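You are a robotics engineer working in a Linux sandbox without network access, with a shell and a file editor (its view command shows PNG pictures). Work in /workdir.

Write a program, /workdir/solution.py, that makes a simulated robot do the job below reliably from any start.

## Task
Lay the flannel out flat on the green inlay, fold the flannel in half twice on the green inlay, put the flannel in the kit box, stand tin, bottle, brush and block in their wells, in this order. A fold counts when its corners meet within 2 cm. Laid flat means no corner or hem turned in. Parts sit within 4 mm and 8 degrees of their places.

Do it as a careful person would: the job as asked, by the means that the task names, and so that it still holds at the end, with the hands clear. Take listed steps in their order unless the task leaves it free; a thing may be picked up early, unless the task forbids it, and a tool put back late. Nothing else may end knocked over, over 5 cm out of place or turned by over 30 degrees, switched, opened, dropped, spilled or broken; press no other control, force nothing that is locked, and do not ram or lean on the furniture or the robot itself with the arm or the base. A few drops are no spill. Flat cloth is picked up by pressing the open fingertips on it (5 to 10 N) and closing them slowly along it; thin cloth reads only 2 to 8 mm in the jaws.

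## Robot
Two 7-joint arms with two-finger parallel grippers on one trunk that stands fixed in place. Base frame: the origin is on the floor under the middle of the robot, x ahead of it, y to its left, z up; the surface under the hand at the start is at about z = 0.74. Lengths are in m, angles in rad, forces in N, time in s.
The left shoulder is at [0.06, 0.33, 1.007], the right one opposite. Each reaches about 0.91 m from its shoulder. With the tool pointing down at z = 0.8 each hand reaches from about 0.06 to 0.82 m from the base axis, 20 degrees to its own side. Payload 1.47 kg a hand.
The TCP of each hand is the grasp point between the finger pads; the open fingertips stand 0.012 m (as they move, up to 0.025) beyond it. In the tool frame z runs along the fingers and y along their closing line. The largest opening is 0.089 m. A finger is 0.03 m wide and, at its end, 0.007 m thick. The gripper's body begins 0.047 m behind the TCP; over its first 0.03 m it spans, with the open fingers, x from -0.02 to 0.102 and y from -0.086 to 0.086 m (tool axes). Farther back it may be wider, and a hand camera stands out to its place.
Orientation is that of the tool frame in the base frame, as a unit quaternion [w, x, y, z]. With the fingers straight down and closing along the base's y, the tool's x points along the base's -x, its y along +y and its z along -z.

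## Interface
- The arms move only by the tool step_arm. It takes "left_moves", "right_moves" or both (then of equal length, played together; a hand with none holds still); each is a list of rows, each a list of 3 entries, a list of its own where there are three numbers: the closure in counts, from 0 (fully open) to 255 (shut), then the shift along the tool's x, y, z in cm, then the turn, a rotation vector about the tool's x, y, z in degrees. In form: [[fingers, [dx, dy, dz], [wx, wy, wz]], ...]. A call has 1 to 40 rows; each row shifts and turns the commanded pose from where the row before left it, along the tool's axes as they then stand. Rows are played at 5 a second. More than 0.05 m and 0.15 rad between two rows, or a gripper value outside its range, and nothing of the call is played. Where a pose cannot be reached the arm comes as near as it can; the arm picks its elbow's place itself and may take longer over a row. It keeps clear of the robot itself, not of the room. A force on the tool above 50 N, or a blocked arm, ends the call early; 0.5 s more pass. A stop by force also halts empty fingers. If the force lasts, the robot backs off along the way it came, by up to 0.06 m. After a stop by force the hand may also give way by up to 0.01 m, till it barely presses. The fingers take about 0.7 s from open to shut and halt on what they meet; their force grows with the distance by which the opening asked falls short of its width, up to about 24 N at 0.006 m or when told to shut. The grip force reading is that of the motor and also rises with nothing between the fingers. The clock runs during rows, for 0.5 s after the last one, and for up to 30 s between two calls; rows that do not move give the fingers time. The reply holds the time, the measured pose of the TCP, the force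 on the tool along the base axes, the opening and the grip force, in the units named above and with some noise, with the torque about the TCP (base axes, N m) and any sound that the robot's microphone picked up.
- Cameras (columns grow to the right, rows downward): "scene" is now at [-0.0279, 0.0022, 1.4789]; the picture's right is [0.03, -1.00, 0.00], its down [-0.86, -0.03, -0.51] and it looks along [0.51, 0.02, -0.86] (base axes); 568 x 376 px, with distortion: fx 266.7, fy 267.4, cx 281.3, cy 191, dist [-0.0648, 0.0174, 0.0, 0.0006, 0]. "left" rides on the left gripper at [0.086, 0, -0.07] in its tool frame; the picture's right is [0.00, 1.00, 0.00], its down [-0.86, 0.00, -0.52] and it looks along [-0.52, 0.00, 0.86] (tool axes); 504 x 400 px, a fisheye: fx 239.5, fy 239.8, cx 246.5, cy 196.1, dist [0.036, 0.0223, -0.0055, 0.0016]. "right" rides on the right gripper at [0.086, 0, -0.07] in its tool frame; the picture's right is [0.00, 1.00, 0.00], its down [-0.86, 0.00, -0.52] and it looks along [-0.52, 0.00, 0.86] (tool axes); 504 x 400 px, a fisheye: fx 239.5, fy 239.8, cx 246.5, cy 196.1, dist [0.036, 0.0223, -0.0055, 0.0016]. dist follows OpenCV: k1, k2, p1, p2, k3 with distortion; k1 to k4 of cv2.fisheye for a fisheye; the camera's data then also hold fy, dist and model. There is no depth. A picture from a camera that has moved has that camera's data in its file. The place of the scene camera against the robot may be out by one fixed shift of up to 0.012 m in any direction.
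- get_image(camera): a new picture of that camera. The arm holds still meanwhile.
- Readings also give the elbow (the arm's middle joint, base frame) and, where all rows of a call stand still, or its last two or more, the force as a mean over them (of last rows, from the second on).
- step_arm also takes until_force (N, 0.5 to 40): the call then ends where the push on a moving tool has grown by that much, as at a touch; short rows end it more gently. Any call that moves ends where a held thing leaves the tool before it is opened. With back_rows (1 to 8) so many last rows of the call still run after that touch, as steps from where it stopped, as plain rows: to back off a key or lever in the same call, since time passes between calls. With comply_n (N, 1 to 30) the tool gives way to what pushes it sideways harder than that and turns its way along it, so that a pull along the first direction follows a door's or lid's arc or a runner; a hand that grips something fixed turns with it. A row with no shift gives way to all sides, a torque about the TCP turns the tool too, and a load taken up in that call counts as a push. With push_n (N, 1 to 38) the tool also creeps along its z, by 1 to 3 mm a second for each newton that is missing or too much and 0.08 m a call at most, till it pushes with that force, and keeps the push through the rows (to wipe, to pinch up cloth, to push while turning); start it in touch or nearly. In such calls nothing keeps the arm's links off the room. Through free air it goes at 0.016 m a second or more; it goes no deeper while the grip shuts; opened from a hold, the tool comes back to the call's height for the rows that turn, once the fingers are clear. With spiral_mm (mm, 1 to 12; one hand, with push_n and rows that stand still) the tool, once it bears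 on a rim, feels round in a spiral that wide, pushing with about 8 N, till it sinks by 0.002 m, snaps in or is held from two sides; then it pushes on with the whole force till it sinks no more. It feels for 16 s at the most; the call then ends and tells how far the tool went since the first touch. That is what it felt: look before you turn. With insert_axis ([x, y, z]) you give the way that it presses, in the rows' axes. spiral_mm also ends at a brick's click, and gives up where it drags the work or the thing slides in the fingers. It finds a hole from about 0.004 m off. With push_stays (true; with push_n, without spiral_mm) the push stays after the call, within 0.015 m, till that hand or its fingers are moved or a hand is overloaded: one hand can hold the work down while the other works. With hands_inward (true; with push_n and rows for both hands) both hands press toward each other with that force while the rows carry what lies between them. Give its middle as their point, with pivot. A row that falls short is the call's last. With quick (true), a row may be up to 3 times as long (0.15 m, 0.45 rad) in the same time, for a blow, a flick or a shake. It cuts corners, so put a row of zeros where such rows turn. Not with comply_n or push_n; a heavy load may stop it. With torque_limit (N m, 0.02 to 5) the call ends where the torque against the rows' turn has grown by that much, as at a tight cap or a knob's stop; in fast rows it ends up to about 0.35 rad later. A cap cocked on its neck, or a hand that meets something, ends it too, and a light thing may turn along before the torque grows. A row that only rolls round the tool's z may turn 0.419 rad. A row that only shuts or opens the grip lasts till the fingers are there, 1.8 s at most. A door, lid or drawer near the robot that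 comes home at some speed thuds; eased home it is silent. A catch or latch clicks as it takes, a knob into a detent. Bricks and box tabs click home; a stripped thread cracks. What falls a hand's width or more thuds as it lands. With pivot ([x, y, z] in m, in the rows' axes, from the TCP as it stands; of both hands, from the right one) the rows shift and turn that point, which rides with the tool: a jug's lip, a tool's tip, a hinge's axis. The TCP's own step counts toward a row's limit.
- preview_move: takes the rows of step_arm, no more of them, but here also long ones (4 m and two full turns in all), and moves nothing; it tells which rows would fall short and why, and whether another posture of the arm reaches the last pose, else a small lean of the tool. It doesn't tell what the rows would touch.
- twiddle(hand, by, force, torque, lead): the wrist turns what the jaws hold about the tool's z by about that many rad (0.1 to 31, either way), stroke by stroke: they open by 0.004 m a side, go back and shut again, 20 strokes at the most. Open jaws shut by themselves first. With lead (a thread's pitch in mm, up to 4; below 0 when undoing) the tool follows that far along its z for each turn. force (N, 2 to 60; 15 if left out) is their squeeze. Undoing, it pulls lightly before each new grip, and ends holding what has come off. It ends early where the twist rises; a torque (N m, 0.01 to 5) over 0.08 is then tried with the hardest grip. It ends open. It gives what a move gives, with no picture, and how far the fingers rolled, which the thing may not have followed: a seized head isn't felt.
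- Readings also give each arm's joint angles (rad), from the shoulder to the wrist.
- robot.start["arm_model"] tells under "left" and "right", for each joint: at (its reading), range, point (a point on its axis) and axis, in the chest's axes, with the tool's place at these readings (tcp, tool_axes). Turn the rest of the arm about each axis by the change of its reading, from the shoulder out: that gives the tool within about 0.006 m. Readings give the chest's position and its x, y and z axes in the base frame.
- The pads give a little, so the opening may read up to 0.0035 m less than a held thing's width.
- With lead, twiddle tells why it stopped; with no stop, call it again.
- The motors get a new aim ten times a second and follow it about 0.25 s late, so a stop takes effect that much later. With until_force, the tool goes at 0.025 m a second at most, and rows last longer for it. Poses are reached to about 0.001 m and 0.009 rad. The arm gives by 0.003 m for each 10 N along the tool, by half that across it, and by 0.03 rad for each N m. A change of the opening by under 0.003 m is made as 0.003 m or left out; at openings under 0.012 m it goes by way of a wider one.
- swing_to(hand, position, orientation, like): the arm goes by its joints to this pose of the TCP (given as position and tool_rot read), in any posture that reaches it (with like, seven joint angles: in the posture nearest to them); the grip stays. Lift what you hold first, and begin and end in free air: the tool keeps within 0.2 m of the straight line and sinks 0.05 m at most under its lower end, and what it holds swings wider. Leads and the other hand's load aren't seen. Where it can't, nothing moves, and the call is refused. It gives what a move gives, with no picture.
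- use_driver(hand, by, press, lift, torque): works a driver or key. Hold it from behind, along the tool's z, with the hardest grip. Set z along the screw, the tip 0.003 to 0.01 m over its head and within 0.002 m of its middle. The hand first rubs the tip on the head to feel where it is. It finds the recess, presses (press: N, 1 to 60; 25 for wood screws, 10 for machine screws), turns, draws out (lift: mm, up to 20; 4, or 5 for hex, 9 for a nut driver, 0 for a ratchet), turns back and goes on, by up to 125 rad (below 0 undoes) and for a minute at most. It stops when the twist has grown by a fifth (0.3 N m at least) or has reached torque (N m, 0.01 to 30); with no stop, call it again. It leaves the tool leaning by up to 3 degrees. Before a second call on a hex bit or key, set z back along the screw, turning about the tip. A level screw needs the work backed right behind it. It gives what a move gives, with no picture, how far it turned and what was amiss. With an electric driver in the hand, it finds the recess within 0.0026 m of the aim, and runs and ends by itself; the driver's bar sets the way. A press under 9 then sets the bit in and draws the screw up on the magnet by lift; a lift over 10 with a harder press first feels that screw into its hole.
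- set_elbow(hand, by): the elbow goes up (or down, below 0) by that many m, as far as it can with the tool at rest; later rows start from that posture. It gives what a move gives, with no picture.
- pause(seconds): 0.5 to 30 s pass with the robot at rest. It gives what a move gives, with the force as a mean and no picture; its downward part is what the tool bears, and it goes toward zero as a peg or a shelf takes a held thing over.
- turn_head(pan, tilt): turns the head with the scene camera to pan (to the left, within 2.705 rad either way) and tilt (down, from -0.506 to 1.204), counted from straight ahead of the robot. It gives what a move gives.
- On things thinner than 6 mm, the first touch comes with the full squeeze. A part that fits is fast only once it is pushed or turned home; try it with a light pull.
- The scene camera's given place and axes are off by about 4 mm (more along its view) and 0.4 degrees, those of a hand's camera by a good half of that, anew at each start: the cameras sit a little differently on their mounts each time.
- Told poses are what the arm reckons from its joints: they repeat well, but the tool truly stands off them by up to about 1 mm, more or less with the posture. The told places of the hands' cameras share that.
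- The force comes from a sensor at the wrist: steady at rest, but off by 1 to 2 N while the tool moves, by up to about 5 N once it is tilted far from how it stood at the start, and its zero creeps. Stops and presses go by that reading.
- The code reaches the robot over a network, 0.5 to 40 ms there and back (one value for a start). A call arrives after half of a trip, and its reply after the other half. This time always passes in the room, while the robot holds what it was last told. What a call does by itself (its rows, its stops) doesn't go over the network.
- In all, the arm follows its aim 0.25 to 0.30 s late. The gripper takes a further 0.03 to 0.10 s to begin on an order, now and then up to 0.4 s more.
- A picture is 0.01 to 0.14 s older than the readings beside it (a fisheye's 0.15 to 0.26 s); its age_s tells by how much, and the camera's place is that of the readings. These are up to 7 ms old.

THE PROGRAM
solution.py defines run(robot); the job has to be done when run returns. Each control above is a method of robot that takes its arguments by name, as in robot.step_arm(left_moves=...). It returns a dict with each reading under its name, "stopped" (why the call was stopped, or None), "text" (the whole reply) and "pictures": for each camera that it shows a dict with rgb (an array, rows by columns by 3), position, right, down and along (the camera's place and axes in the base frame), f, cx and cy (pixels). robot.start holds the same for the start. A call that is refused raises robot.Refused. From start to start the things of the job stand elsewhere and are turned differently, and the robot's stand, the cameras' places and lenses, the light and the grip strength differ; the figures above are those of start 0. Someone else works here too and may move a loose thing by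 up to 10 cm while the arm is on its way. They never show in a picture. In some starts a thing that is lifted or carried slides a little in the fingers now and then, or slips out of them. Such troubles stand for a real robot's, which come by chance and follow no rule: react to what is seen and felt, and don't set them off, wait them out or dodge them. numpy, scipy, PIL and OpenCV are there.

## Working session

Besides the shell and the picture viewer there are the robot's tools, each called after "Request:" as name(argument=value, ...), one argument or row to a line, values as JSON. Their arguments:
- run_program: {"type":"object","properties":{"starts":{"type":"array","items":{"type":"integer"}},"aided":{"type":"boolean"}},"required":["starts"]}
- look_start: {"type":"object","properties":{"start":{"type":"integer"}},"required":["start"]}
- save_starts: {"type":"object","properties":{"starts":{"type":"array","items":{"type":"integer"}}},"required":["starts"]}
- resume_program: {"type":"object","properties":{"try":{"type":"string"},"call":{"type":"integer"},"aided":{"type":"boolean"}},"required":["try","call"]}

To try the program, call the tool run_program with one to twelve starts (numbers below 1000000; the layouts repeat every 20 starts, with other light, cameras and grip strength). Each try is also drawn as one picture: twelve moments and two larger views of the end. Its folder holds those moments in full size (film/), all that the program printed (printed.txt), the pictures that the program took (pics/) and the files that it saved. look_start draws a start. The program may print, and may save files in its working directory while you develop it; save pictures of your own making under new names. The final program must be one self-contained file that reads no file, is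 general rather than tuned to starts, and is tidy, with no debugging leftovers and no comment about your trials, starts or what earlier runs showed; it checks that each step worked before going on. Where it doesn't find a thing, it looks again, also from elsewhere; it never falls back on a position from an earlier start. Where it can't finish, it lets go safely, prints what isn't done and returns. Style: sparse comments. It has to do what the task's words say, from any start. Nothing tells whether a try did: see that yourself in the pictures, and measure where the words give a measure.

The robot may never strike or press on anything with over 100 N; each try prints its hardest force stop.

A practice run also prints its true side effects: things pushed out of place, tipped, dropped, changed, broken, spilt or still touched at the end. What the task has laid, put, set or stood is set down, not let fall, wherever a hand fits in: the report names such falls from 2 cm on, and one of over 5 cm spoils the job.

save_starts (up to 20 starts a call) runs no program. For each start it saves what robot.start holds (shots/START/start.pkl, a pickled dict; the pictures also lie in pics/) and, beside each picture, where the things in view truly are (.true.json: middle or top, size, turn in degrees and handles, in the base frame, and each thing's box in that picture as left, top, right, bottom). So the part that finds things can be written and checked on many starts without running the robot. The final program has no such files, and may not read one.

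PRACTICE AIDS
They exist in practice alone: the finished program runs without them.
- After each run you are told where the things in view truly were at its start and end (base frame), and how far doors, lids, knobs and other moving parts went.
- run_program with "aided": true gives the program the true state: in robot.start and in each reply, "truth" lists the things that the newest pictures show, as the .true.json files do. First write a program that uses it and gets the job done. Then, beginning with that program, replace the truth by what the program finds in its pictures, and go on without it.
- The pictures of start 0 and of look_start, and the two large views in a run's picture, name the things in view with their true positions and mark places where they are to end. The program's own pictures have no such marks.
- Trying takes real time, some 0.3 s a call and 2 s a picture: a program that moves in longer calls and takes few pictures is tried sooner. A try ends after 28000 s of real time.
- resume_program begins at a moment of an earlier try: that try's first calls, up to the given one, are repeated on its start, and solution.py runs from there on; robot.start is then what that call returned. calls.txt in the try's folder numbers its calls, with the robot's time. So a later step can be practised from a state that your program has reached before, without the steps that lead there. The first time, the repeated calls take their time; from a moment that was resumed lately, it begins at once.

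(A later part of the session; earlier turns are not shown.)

Request:
run_program(
  starts=[41,42,43,45,46,47,49,51,53,54,57,58],
  aided=true,
)

```text
start 41: the program ran to its end; ended at 320 s after 159 calls; force stops 0; side effects: none; picture: runs/048_start41/film.png
truly, at the start (base frame, m): flannel middle [0.405, 0.152, 0.754], its own corners [[0.519, 0.179, 0.741], [0.415, 0.157, 0.741], [0.26, 0.087, 0.741], [0.404, 0.235, 0.741]], 26% lying open; green inlay top [0.47, 0.15, 0.74], turned -90.0 degrees; kit box top [0.419, -0.174, 0.746], turned 92.0 degrees; kit box middle [0.386, -0.175, 0.755], turned 92.0 degrees; polish tin middle [0.634, -0.228, 0.763], turned 42.0 degrees; cleaner bottle middle [0.584, -0.308, 0.782], turned 58.0 degrees; round brush middle [0.615, -0.119, 0.773], turned -27.0 degrees; buffing block middle [0.632, -0.071, 0.776], turned 8.0 degrees; small goods board middle [0.606, -0.19, 0.743], turned -89.0 degrees
truly, at the end (base frame, m): flannel middle [0.475, 0.085, 0.758], its own corners [[0.4, 0.109, 0.749], [0.51, 0.197, 0.741], [0.451, 0.196, 0.742], [0.422, 0.097, 0.741]], 21% lying open; green inlay top [0.47, 0.15, 0.74], turned -90.0 degrees; kit box top [0.419, -0.174, 0.746], turned 92.0 degrees; kit box middle [0.386, -0.175, 0.755], turned 92.0 degrees; polish tin middle [0.634, -0.228, 0.763], turned 42.0 degrees; cleaner bottle middle [0.584, -0.308, 0.782], turned 58.0 degrees; round brush middle [0.615, -0.119, 0.773], turned -27.0 degrees; buffing block middle [0.632, -0.071, 0.776], turned 8.0 degrees; small goods board middle [0.606, -0.19, 0.743], turned -89.0 degrees; purple t-shirt middle [0.463, 0.729, 0.772], its own corners (two of the hem, then the upper outer ends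) [[0.384, 0.725, 0.741], [0.456, 0.733, 0.741], [0.512, 0.631, 0.741], [0.408, 0.806, 0.741]], the middle of its top edge [0.547, 0.707, 0.745], 20% lying open

start 42: the program ran to its end; ended at 239 s after 116 calls; force stops 0; side effects: none; picture: runs/048_start42/film.png
truly, at the start (base frame, m): flannel middle [0.479, -0.01, 0.754], its own corners [[0.618, -0.016, 0.742], [0.493, -0.021, 0.741], [0.353, -0.102, 0.741], [0.458, 0.07, 0.741]], 28% lying open; green inlay top [0.52, 0.05, 0.74], turned -90.0 degrees; kit box top [0.391, -0.314, 0.746], turned -89.0 degrees; kit box middle [0.424, -0.314, 0.755], turned -89.0 degrees; polish tin middle [0.621, -0.355, 0.763], turned -112.0 degrees; cleaner bottle middle [0.616, -0.471, 0.751], turned -3.0 degrees; round brush middle [0.646, -0.253, 0.773], turned -109.0 degrees; buffing block middle [0.586, -0.203, 0.767], turned 92.0 degrees; small goods board middle [0.64, -0.31, 0.743], turned -90.0 degrees
truly, at the end (base frame, m): flannel middle [0.477, 0.037, 0.742], its own corners [[0.329, -0.121, 0.741], [0.329, 0.186, 0.742], [0.63, 0.197, 0.75], [0.618, -0.104, 0.758]], 91% lying open; green inlay top [0.52, 0.05, 0.74], turned -90.0 degrees; kit box top [0.391, -0.314, 0.746], turned -89.0 degrees; kit box middle [0.424, -0.314, 0.755], turned -89.0 degrees; round brush middle [0.646, -0.253, 0.773], turned -109.0 degrees; buffing block middle [0.586, -0.203, 0.767], turned 92.0 degrees; small goods board middle [0.64, -0.31, 0.743], turned -90.0 degrees

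start 43: the program ran to its end; ended at 320 s after 167 calls; force stops 0; side effects: none; picture: runs/048_start43/film.png
truly, at the start (base frame, m): flannel middle [0.432, 0.085, 0.758], its own corners [[0.535, 0.14, 0.748], [0.467, 0.081, 0.74], [0.329, -0.033, 0.741], [0.382, 0.193, 0.741]], 28% lying open; green inlay top [0.47, 0.15, 0.74], turned -90.0 degrees; kit box top [0.366, -0.334, 0.746], turned -25.0 degrees; kit box middle [0.38, -0.304, 0.755], turned -25.0 degrees; polish tin middle [0.607, -0.277, 0.763], turned -91.0 degrees; cleaner bottle middle [0.577, -0.347, 0.782], turned 173.0 degrees; round brush middle [0.608, -0.205, 0.773], turned -91.0 degrees; buffing block middle [0.597, -0.08, 0.77], turned -179.0 degrees; small goods board middle [0.608, -0.241, 0.743], turned -91.0 degrees
truly, at the end (base frame, m): flannel middle [0.475, 0.186, 0.753], its own corners [[0.413, 0.13, 0.753], [0.418, 0.127, 0.744], [0.475, 0.231, 0.741], [0.582, 0.345, 0.741]], 25% lying open; green inlay top [0.47, 0.15, 0.74], turned -90.0 degrees; kit box top [0.366, -0.334, 0.746], turned -25.0 degrees; kit box middle [0.38, -0.304, 0.755], turned -25.0 degrees; polish tin middle [0.607, -0.277, 0.763], turned -91.0 degrees; cleaner bottle middle [0.577, -0.347, 0.782], turned 173.0 degrees; round brush middle [0.608, -0.205, 0.773], turned -91.0 degrees; buffing block middle [0.597, -0.08, 0.77], turned -179.0 degrees; small goods board middle [0.608, -0.241, 0.743], turned -91.0 degrees

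start 45: the program ran to its end; ended at 278 s after 133 calls; force stops 0; side effects: none; picture: runs/048_start45/film.png
truly, at the start (base frame, m): flannel middle [0.578, -0.015, 0.757], its own corners [[0.679, 0.05, 0.741], [0.576, 0.007, 0.741], [0.438, -0.136, 0.741], [0.609, 0.041, 0.742]], 30% lying open; green inlay top [0.57, 0.05, 0.74], turned -90.0 degrees; kit box top [0.436, -0.371, 0.746], turned -89.0 degrees; kit box middle [0.469, -0.371, 0.755], turned -89.0 degrees; polish tin middle [0.704, -0.337, 0.763], turned 31.0 degrees; cleaner bottle middle [0.629, -0.423, 0.766], turned 43.0 degrees; round brush middle [0.716, -0.267, 0.773], turned 93.0 degrees; buffing block middle [0.612, -0.218, 0.752], turned -102.0 degrees; small goods board middle [0.696, -0.317, 0.743], turned -93.0 degrees
truly, at the end (base frame, m): flannel middle [0.532, -0.004, 0.742], its own corners [[0.673, 0.162, 0.747], [0.704, -0.145, 0.741], [0.403, -0.17, 0.743], [0.363, 0.133, 0.741]], 95% lying open; green inlay top [0.57, 0.05, 0.74], turned -90.0 degrees; kit box top [0.436, -0.371, 0.746], turned -89.0 degrees; kit box middle [0.469, -0.371, 0.755], turned -89.0 degrees; polish tin middle [0.704, -0.337, 0.763], turned 31.0 degrees; cleaner bottle middle [0.629, -0.423, 0.766], turned 43.0 degrees; round brush middle [0.716, -0.267, 0.773], turned 93.0 degrees; buffing block middle [0.612, -0.218, 0.752], turned -102.0 degrees; small goods board middle [0.696, -0.317, 0.743], turned -93.0 degrees

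start 46: the program ran to its end; ended at 384 s after 194 calls; force stops 0; side effects: none; picture: runs/048_start46/film.png
truly, at the start (base frame, m): flannel middle [0.563, 0.195, 0.757], its own corners [[0.664, 0.249, 0.741], [0.554, 0.229, 0.741], [0.406, 0.108, 0.741], [0.605, 0.249, 0.762]], 29% lying open; green inlay top [0.62, 0.2, 0.74], turned -90.0 degrees; kit box top [0.543, -0.209, 0.746], turned 5.0 degrees; kit box middle [0.54, -0.176, 0.755], turned 5.0 degrees; polish tin middle [0.721, -0.194, 0.763], turned -84.0 degrees; cleaner bottle middle [0.751, -0.273, 0.782], turned -163.0 degrees; round brush middle [0.74, -0.131, 0.773], turned 84.0 degrees; buffing block middle [0.731, -0.077, 0.776], turned -7.0 degrees; small goods board middle [0.717, -0.158, 0.743], turned -84.0 degrees
truly, at the end (base frame, m): flannel middle [0.571, 0.281, 0.75], its own corners [[0.621, 0.248, 0.745], [0.461, 0.132, 0.744], [0.647, 0.192, 0.747], [0.701, 0.433, 0.758]], 41% lying open; green inlay top [0.62, 0.2, 0.74], turned -90.0 degrees; kit box middle [0.54, -0.176, 0.755], turned 5.0 degrees; purple t-shirt middle [0.613, 0.779, 0.772], its own corners (two of the hem, then the upper outer ends) [[0.534, 0.775, 0.741], [0.606, 0.783, 0.741], [0.662, 0.681, 0.741], [0.558, 0.856, 0.741]], the middle of its top edge [0.697, 0.757, 0.745], 20% lying open; small goods board middle [0.717, -0.158, 0.743], turned -84.0 degrees

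start 47: the program ran to its end; ended at 336 s after 171 calls; force stops 0; side effects: none; picture: runs/048_start47/film.png
truly, at the start (base frame, m): flannel middle [0.433, 0.14, 0.756], its own corners [[0.543, 0.164, 0.741], [0.435, 0.138, 0.741], [0.283, 0.102, 0.741], [0.439, 0.207, 0.741]], 25% lying open; green inlay top [0.47, 0.15, 0.74], turned -90.0 degrees; kit box top [0.402, -0.146, 0.746], turned 175.0 degrees; kit box middle [0.4, -0.179, 0.755], turned 175.0 degrees; polish tin middle [0.594, -0.255, 0.763], turned -42.0 degrees; cleaner bottle middle [0.598, -0.379, 0.751], turned -172.0 degrees; round brush middle [0.594, -0.171, 0.773], turned -83.0 degrees; buffing block middle [0.576, -0.051, 0.752], turned 109.0 degrees; small goods board middle [0.598, -0.207, 0.743], turned -83.0 degrees
truly, at the end (base frame, m): flannel middle [0.513, 0.322, 0.751], its own corners [[0.562, 0.407, 0.741], [0.515, 0.343, 0.744], [0.427, 0.188, 0.746], [0.459, 0.178, 0.743]], 32% lying open; green inlay top [0.47, 0.15, 0.74], turned -90.0 degrees; kit box top [0.402, -0.146, 0.746], turned 175.0 degrees; kit box middle [0.4, -0.179, 0.755], turned 175.0 degrees; polish tin middle [0.594, -0.255, 0.763], turned -42.0 degrees; cleaner bottle middle [0.598, -0.379, 0.751], turned -172.0 degrees; round brush middle [0.594, -0.171, 0.773], turned -83.0 degrees; buffing block middle [0.576, -0.051, 0.752], turned 109.0 degrees; small goods board middle [0.598, -0.207, 0.743], turned -83.0 degrees

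start 49: the program ran to its end; ended at 286 s after 155 calls; force stops 0; side effects: none; picture: runs/048_start49/film.png
truly, at the start (base frame, m): flannel middle [0.455, 0.166, 0.756], its own corners [[0.557, 0.209, 0.741], [0.467, 0.186, 0.741], [0.318, 0.086, 0.741], [0.462, 0.242, 0.741]], 29% lying open; green inlay top [0.52, 0.2, 0.74], turned -90.0 degrees; kit box top [0.441, -0.126, 0.746], turned -167.0 degrees; kit box middle [0.449, -0.158, 0.755], turned -167.0 degrees; polish tin middle [0.657, -0.292, 0.762], turned 2.0 degrees; cleaner bottle middle [0.714, -0.059, 0.751], turned 91.0 degrees; round brush middle [0.669, -0.108, 0.773], turned -78.0 degrees; buffing block middle [0.64, -0.06, 0.776], turned -90.0 degrees; small goods board middle [0.64, -0.16, 0.743], turned -90.0 degrees
truly, at the end (base frame, m): flannel middle [0.497, 0.216, 0.743], its own corners [[0.519, 0.367, 0.746], [0.375, 0.375, 0.749], [0.356, 0.066, 0.747], [0.515, 0.063, 0.742]], 70% lying open; green inlay top [0.52, 0.2, 0.74], turned -90.0 degrees; kit box top [0.441, -0.126, 0.746], turned -167.0 degrees; kit box middle [0.449, -0.158, 0.755], turned -167.0 degrees; polish tin middle [0.657, -0.292, 0.762], turned 2.0 degrees; cleaner bottle middle [0.714, -0.059, 0.751], turned 91.0 degrees; round brush middle [0.669, -0.108, 0.773], turned -78.0 degrees; buffing block middle [0.64, -0.06, 0.776], turned -90.0 degrees; small goods board middle [0.64, -0.16, 0.743], turned -90.0 degrees; purple t-shirt middle [0.513, 0.779, 0.772], its own corners (two of the hem, then the upper outer ends) [[0.434, 0.775, 0.741], [0.506, 0.783, 0.741], [0.562, 0.681, 0.741], [0.458, 0.856, 0.741]], the middle of its top edge [0.597, 0.757, 0.745], 20%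 lying open

start 51: the program ran to its end; ended at 285 s after 138 calls; force stops 0; side effects: care cloth on the floor; picture: runs/048_start51/film.png
truly, at the start (base frame, m): flannel middle [0.434, 0.065, 0.753], its own corners [[0.536, 0.112, 0.741], [0.43, 0.108, 0.741], [0.288, -0.005, 0.741], [0.454, 0.14, 0.741]], 31% lying open; green inlay top [0.47, 0.15, 0.74], turned -90.0 degrees; kit box top [0.402, -0.179, 0.746], turned 168.0 degrees; kit box middle [0.395, -0.211, 0.755], turned 168.0 degrees; polish tin middle [0.576, -0.279, 0.763], turned 9.0 degrees; cleaner bottle middle [0.656, -0.347, 0.751], turned -87.0 degrees; round brush middle [0.597, -0.185, 0.773], turned -55.0 degrees; buffing block middle [0.577, -0.129, 0.776], turned -87.0 degrees; small goods board middle [0.582, -0.229, 0.743], turned -87.0 degrees
truly, at the end (base frame, m): flannel middle [0.238, 0.326, 0.007], its own corners [[0.167, 0.27, 0.012], [0.157, 0.302, 0.005], [0.387, 0.453, 0.001], [0.141, 0.43, 0.021]], 46% lying open; green inlay top [0.47, 0.15, 0.74], turned -90.0 degrees; kit box top [0.402, -0.179, 0.746], turned 168.0 degrees; kit box middle [0.395, -0.211, 0.755], turned 168.0 degrees; polish tin middle [0.576, -0.279, 0.763], turned 9.0 degrees; cleaner bottle middle [0.656, -0.347, 0.751], turned -87.0 degrees; round brush middle [0.597, -0.185, 0.773], turned -55.0 degrees; buffing block middle [0.577, -0.129, 0.776], turned -87.0 degrees

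start 53: the program ran to its end; ended at 258 s after 121 calls; force stops 0; side effects: care cloth is still touched; picture: runs/048_start53/film.png
truly, at the start (base frame, m): flannel middle [0.483, 0.134, 0.757], its own corners [[0.59, 0.177, 0.741], [0.493, 0.136, 0.741], [0.321, 0.068, 0.741], [0.536, 0.181, 0.743]], 28% lying open; green inlay top [0.47, 0.2, 0.74], turned -90.0 degrees; kit box top [0.413, -0.137, 0.746], turned 97.0 degrees; kit box middle [0.38, -0.141, 0.755], turned 97.0 degrees; polish tin middle [0.637, -0.204, 0.763], turned 172.0 degrees; cleaner bottle middle [0.631, -0.034, 0.782], turned -97.0 degrees; round brush middle [0.6, -0.102, 0.773], turned -19.0 degrees; buffing block middle [0.556, -0.313, 0.752], turned 156.0 degrees; small goods board middle [0.615, -0.157, 0.743], turned -97.0 degrees
truly, at the end (base frame, m): flannel middle [0.217, 0.261, 0.738], its own corners [[0.16, 0.222, 0.676], [0.289, 0.383, 0.741], [0.209, 0.354, 0.647], [0.212, 0.242, 0.678]], 22% lying open; green inlay top [0.47, 0.2, 0.74], turned -90.0 degrees; kit box top [0.413, -0.137, 0.746], turned 97.0 degrees; kit box middle [0.38, -0.141, 0.755], turned 97.0 degrees; polish tin middle [0.637, -0.204, 0.763], turned 172.0 degrees; cleaner bottle middle [0.631, -0.034, 0.782], turned -97.0 degrees; round brush middle [0.6, -0.102, 0.773], turned -19.0 degrees; buffing block middle [0.556, -0.313, 0.752], turned 156.0 degrees

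start 54: the program ran to its end; ended at 373 s after 179 calls; force stops 0; side effects: none; picture: runs/048_start54/film.png
truly, at the start (base frame, m): flannel middle [0.492, 0.226, 0.758], its own corners [[0.626, 0.231, 0.743], [0.5, 0.221, 0.741], [0.358, 0.161, 0.741], [0.535, 0.275, 0.745]], 26% lying open; green inlay top [0.52, 0.2, 0.74], turned -90.0 degrees; kit box top [0.444, -0.111, 0.746], turned 163.0 degrees; kit box middle [0.435, -0.143, 0.755], turned 163.0 degrees; polish tin middle [0.689, -0.223, 0.761], turned 162.0 degrees; cleaner bottle middle [0.636, -0.279, 0.782], turned 87.0 degrees; round brush middle [0.693, -0.114, 0.77], turned 77.0 degrees; buffing block middle [0.616, -0.092, 0.776], turned 37.0 degrees; small goods board middle [0.646, -0.157, 0.743], turned -91.0 degrees
truly, at the end (base frame, m): flannel middle [0.572, 0.218, 0.748], its own corners [[0.423, 0.232, 0.744], [0.567, 0.41, 0.741], [0.477, 0.174, 0.741], [0.657, 0.062, 0.749]], 41% lying open; green inlay top [0.52, 0.2, 0.74], turned -90.0 degrees; kit box top [0.444, -0.111, 0.746], turned 163.0 degrees; kit box middle [0.435, -0.143, 0.755], turned 163.0 degrees; polish tin middle [0.689, -0.223, 0.761], turned 162.0 degrees; cleaner bottle middle [0.636, -0.279, 0.782], turned 87.0 degrees; round brush middle [0.693, -0.114, 0.77], turned 77.0 degrees; buffing block middle [0.616, -0.092, 0.776], turned 37.0 degrees; small goods board middle [0.646, -0.157, 0.743], turned -91.0 degrees; purple t-shirt middle [0.513, 0.78, 0.772], its own corners (two of the hem, then the upper outer ends) [[0.434, 0.775, 0.741], [0.506, 0.784, 0.741], [0.562, 0.681, 0.741], [0.458, 0.856, 0.741]], the middle of its top edge [0.597, 0.757, 0.745], 20%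 lying open

start 57: the program ran to its end; ended at 334 s after 157 calls; force stops 0; side effects: none; picture: runs/048_start57/film.png
truly, at the start (base frame, m): flannel middle [0.458, 0.144, 0.756], its own corners [[0.544, 0.224, 0.741], [0.467, 0.155, 0.741], [0.346, 0.001, 0.741], [0.444, 0.224, 0.741]], 30% lying open; green inlay top [0.47, 0.15, 0.74], turned -90.0 degrees; kit box top [0.411, -0.145, 0.746], turned 177.0 degrees; kit box middle [0.41, -0.178, 0.755], turned 177.0 degrees; polish tin middle [0.623, -0.252, 0.763], turned -78.0 degrees; cleaner bottle middle [0.567, -0.35, 0.776], turned 133.0 degrees; round brush middle [0.671, -0.147, 0.757], turned 103.0 degrees; buffing block middle [0.594, -0.119, 0.776], turned -78.0 degrees; small goods board middle [0.615, -0.216, 0.743], turned -78.0 degrees
truly, at the end (base frame, m): flannel middle [0.552, 0.16, 0.749], its own corners [[0.647, 0.328, 0.754], [0.663, 0.058, 0.741], [0.636, 0.02, 0.741], [0.435, 0.211, 0.741]], 48% lying open; green inlay top [0.47, 0.15, 0.74], turned -90.0 degrees; kit box top [0.411, -0.145, 0.746], turned 177.0 degrees; kit box middle [0.41, -0.178, 0.755], turned 177.0 degrees; polish tin middle [0.623, -0.252, 0.763], turned -78.0 degrees; round brush middle [0.671, -0.147, 0.757], turned 103.0 degrees; buffing block middle [0.594, -0.119, 0.776], turned -78.0 degrees; small goods board middle [0.615, -0.216, 0.743], turned -78.0 degrees

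start 58: the program ran to its end; ended at 407 s after 212 calls; force stops 0; side effects: none; picture: runs/048_start58/film.png
truly, at the start (base frame, m): flannel middle [0.451, 0.144, 0.758], its own corners [[0.554, 0.159, 0.741], [0.449, 0.142, 0.741], [0.331, 0.103, 0.766], [0.503, 0.139, 0.782]], 19% lying open; green inlay top [0.47, 0.15, 0.74], turned -90.0 degrees; kit box top [0.354, -0.216, 0.746], turned -81.0 degrees; kit box middle [0.387, -0.211, 0.755], turned -81.0 degrees; polish tin middle [0.59, -0.246, 0.763], turned -90.0 degrees; cleaner bottle middle [0.613, -0.379, 0.751], turned 0.0 degrees; round brush middle [0.604, -0.171, 0.773], turned -18.0 degrees; buffing block middle [0.59, -0.11, 0.776], turned -90.0 degrees; small goods board middle [0.59, -0.21, 0.743], turned -90.0 degrees
truly, at the end (base frame, m): flannel middle [0.466, 0.087, 0.752], its own corners [[0.4, 0.069, 0.753], [0.407, 0.172, 0.749], [0.49, 0.185, 0.741], [0.562, 0.107, 0.747]], 26% lying open; green inlay top [0.47, 0.15, 0.74], turned -90.0 degrees; kit box top [0.355, -0.216, 0.746], turned -81.0 degrees; kit box middle [0.387, -0.211, 0.755], turned -81.0 degrees; polish tin middle [0.59, -0.246, 0.763], turned -90.0 degrees; cleaner bottle middle [0.613, -0.379, 0.751], turned 0.0 degrees; round brush middle [0.604, -0.171, 0.773], turned -18.0 degrees; buffing block middle [0.59, -0.11, 0.776], turned -90.0 degrees; small goods board middle [0.59, -0.21, 0.743], turned -90.0 degrees; purple t-shirt middle [0.463, 0.73, 0.772], its own corners (two of the hem, then the upper outer ends) [[0.384, 0.725, 0.741], [0.456, 0.734, 0.741], [0.512, 0.631, 0.741], [0.408, 0.806, 0.741]], the middle of its top edge [0.547, 0.707, 0.745], 20% lying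 open
```

```bash
cd /workdir && ls runs | tail -30 && wc -l src/*.py && cat lg.sh && ./lg.sh 048 41 42 43 | cut -c1-220 | head -150
```

```text
041_start17
042_start17
043_start17
044_start17
045_start17
046_start17
047_start20
047_start22
047_start23
047_start24
047_start26
047_start27
047_start29
047_start32
047_start34
047_start36
047_start38
047_start39
048_start41
048_start42
048_start43
048_start45
048_start46
048_start47
048_start49
048_start51
048_start53
048_start54
048_start57
048_start58
    78 src/00_head.py
    67 src/10_cam.py
    50 src/20_kin.py
   244 src/30_rig.py
   223 src/40_table.py
    99 src/50_cloth.py
   110 src/60_box.py
   196 src/70_things.py
   132 src/72_scene.py
   278 src/75_stow.py
   214 src/80_pincers.py
   584 src/85_flannel.py
    32 src/90_run.py
  2307 total
#!/bin/bash
# compact cloth log: ./lg.sh 027 [starts]
r=$1; shift
for d in $(if [ $# -gt 0 ]; then for n in "$@"; do echo runs/${r}_start$n; done; else ls -d runs/${r}_start* | sort -V; fi); do echo "== $d"
grep -E "^(variant|VIEW|DRAW|SPREAD|PINCH|GOFAIL|GONE|MOVED|ABANDON|PULL|TURN_OVER|DRAPE|LIFTED|UNPINCH|WIPE_OPEN|FLATTEN|FOLD|FOLDED|INTO_BOX|INBOX|FETCH|CRASH|END|NOTE)" $d/log.txt | sed -E 's/^SPREAD.*, (-?1)\)/s\1/; s/^PINCH [0-9]+ True/P/; s/^PULL [0-9]+ True/PL/; s/^WIPE_OPEN [0-9]+/WIPE/; s/^DRAW [0-9]+ True/D/; s/, /,/g; s/0\.00//g; s/ FR,FL,NL,NR//; s/area 0?/a/; s/sides //; s/diag //; s/blunt /b/; s/stray /s/; s/open 0?//; s/ \| / /' | tr '\n' ' ' | sed 's/VIEW/\n/g'; echo; done
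== runs/048_start41
variant 6 
 40 a.28 [240,190,310,28] [324,244] b30 s23 .26 d [106,170,206,128,275,79]  P [23] D P [23] NOTE E28,0 
 61 a.67 [306,306,108,374] [441,325] b5 s10 .65 d [302,293,271,198,439,129]  s-1 P [19,19] NOTE flat 
 75 a.97 [304,317,304,295] [442,420] b8 s8 .94 d [307,302,297,307,441,416] tuck [0,2,3,7] NOTE side 6 13 PL 
 85 a.99 [311,310,301,310] [446,425] b7 s6 .96 d [305,308,313,304,446,424] tuck [0,2,2,4] NOTE side -90 9 PL 
 97 a1.00 [309,309,312,311] [447,431] b6 s5 .98 d [306,307,312,316,449,428] tuck [1,2,2,4] NOTE 137 8 PL 
 110 a1.02 [313,315,313,313] [445,442] b4 s5 .99 d [315,315,314,316,450,442] tuck [1,2,1,4] FLATTEN 110  NOTE flat 1004 [[0.283,2,0.744],[0.275,0.317,0.741],[0.59,0.331,0.745],[0.599,0.017,0.741]] P [19,19] NOTE flat DRA
 122 a.52 [157,312,157,316] [350,352] b3 s2 .51 d [316,4,315,6,318,313]  FOLDED 1 True P [34,27] NOTE E10,0 DRAPE 131 True 
 134 a.26 [159,150,159,166] [223,225] b8 s6 .26 d [33,27,11,12,13,34]  NOTE fold2 xy 34 3d 34 [[-8,-3,15],[21,9,5],[-5,2,3],[-9,-8,4]] FOLDED 2 True FOLDED 1 False FOLDED 1 False FOLDED 2 True INTO_BOX 146  
 149 a.28 [158,173,160,157] [227,232] b7 s4 .26 d [22,29,12,19,12,36]  FOLDED 2 False INBOX False [0.1,0.09] NOTE box xy 36 3d 36 [[-1,3,16],[20,7,10],[-8,1,7],[-12,-10,8]] P [19] FETCH 156  ABANDON 159 NOTE trouble Trou
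== runs/048_start42
variant 5 
 41 a.29 [289,165,35,371] [388,176] b93 s31 .28 d [125,162,202,182,279,97]  P [2] D P [4] NOTE E10,0 
 62 a.35 [485,38,163,407] [512,164] b86 s17 .34 d [161,272,249,199,426,44]  P [25] D P [32] NOTE E10,0 
 83 a.34 [472,42,148,413] [503,150] b81 s14 .33 d [267,161,177,252,424,47]  P [25] D P [25] NOTE E10,0 
 104 a.66 [298,330,176,293] [447,300] b18 s11 .64 d [303,285,286,163,440,171]  s-1 P [2,25] NOTE flat NOTE trouble Trouble('time') END 116 1558 
== runs/048_start43
variant 7 
 41 a.29 [250,172,37,297] [309,193] b48 s27 .28 d [90,179,232,162,269,141]  UNPINCH 49 UNPINCH 49 UNPINCH 55 UNPINCH 55 UNPINCH 61 UNPINCH 61 UNPINCH 67 UNPINCH 67 PINCH 67 False [0.0461] DRAW 67 False ABANDON 68 
 71 a.30 [239,208,274,25] [282,251] b31 s34 .29 d [85,194,224,187,275,149]  GONE left [0.533,0.127] DRAW 73 False ABANDON 73 
 76 a.30 [251,142,70,279] [300,188] b27 s31 .29 d [85,194,224,187,275,149]  P [13] D P [45] NOTE E10,-8 
 96 a.33 [331,73,178,304] [396,170] b29 s19 .31 d [143,100,271,290,92,361]  UNPINCH 107 UNPINCH 107 UNPINCH 113 UNPINCH 113 UNPINCH 119 UNPINCH 119 PINCH 119 False [0.0467] DRAW 119 False ABANDON 120 
 123 a.32 [313,58,174,288] [360,179] b24 s18 .3 d [139,92,268,285,93,355]  UNPINCH 131 UNPINCH 131 P [19] D UNPINCH 148 UNPINCH 148 UNPINCH 154 UNPINCH 154 UNPINCH 160 UNPINCH 160 UNPINCH 166 UNPINCH 166 PINCH 166 False 
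```

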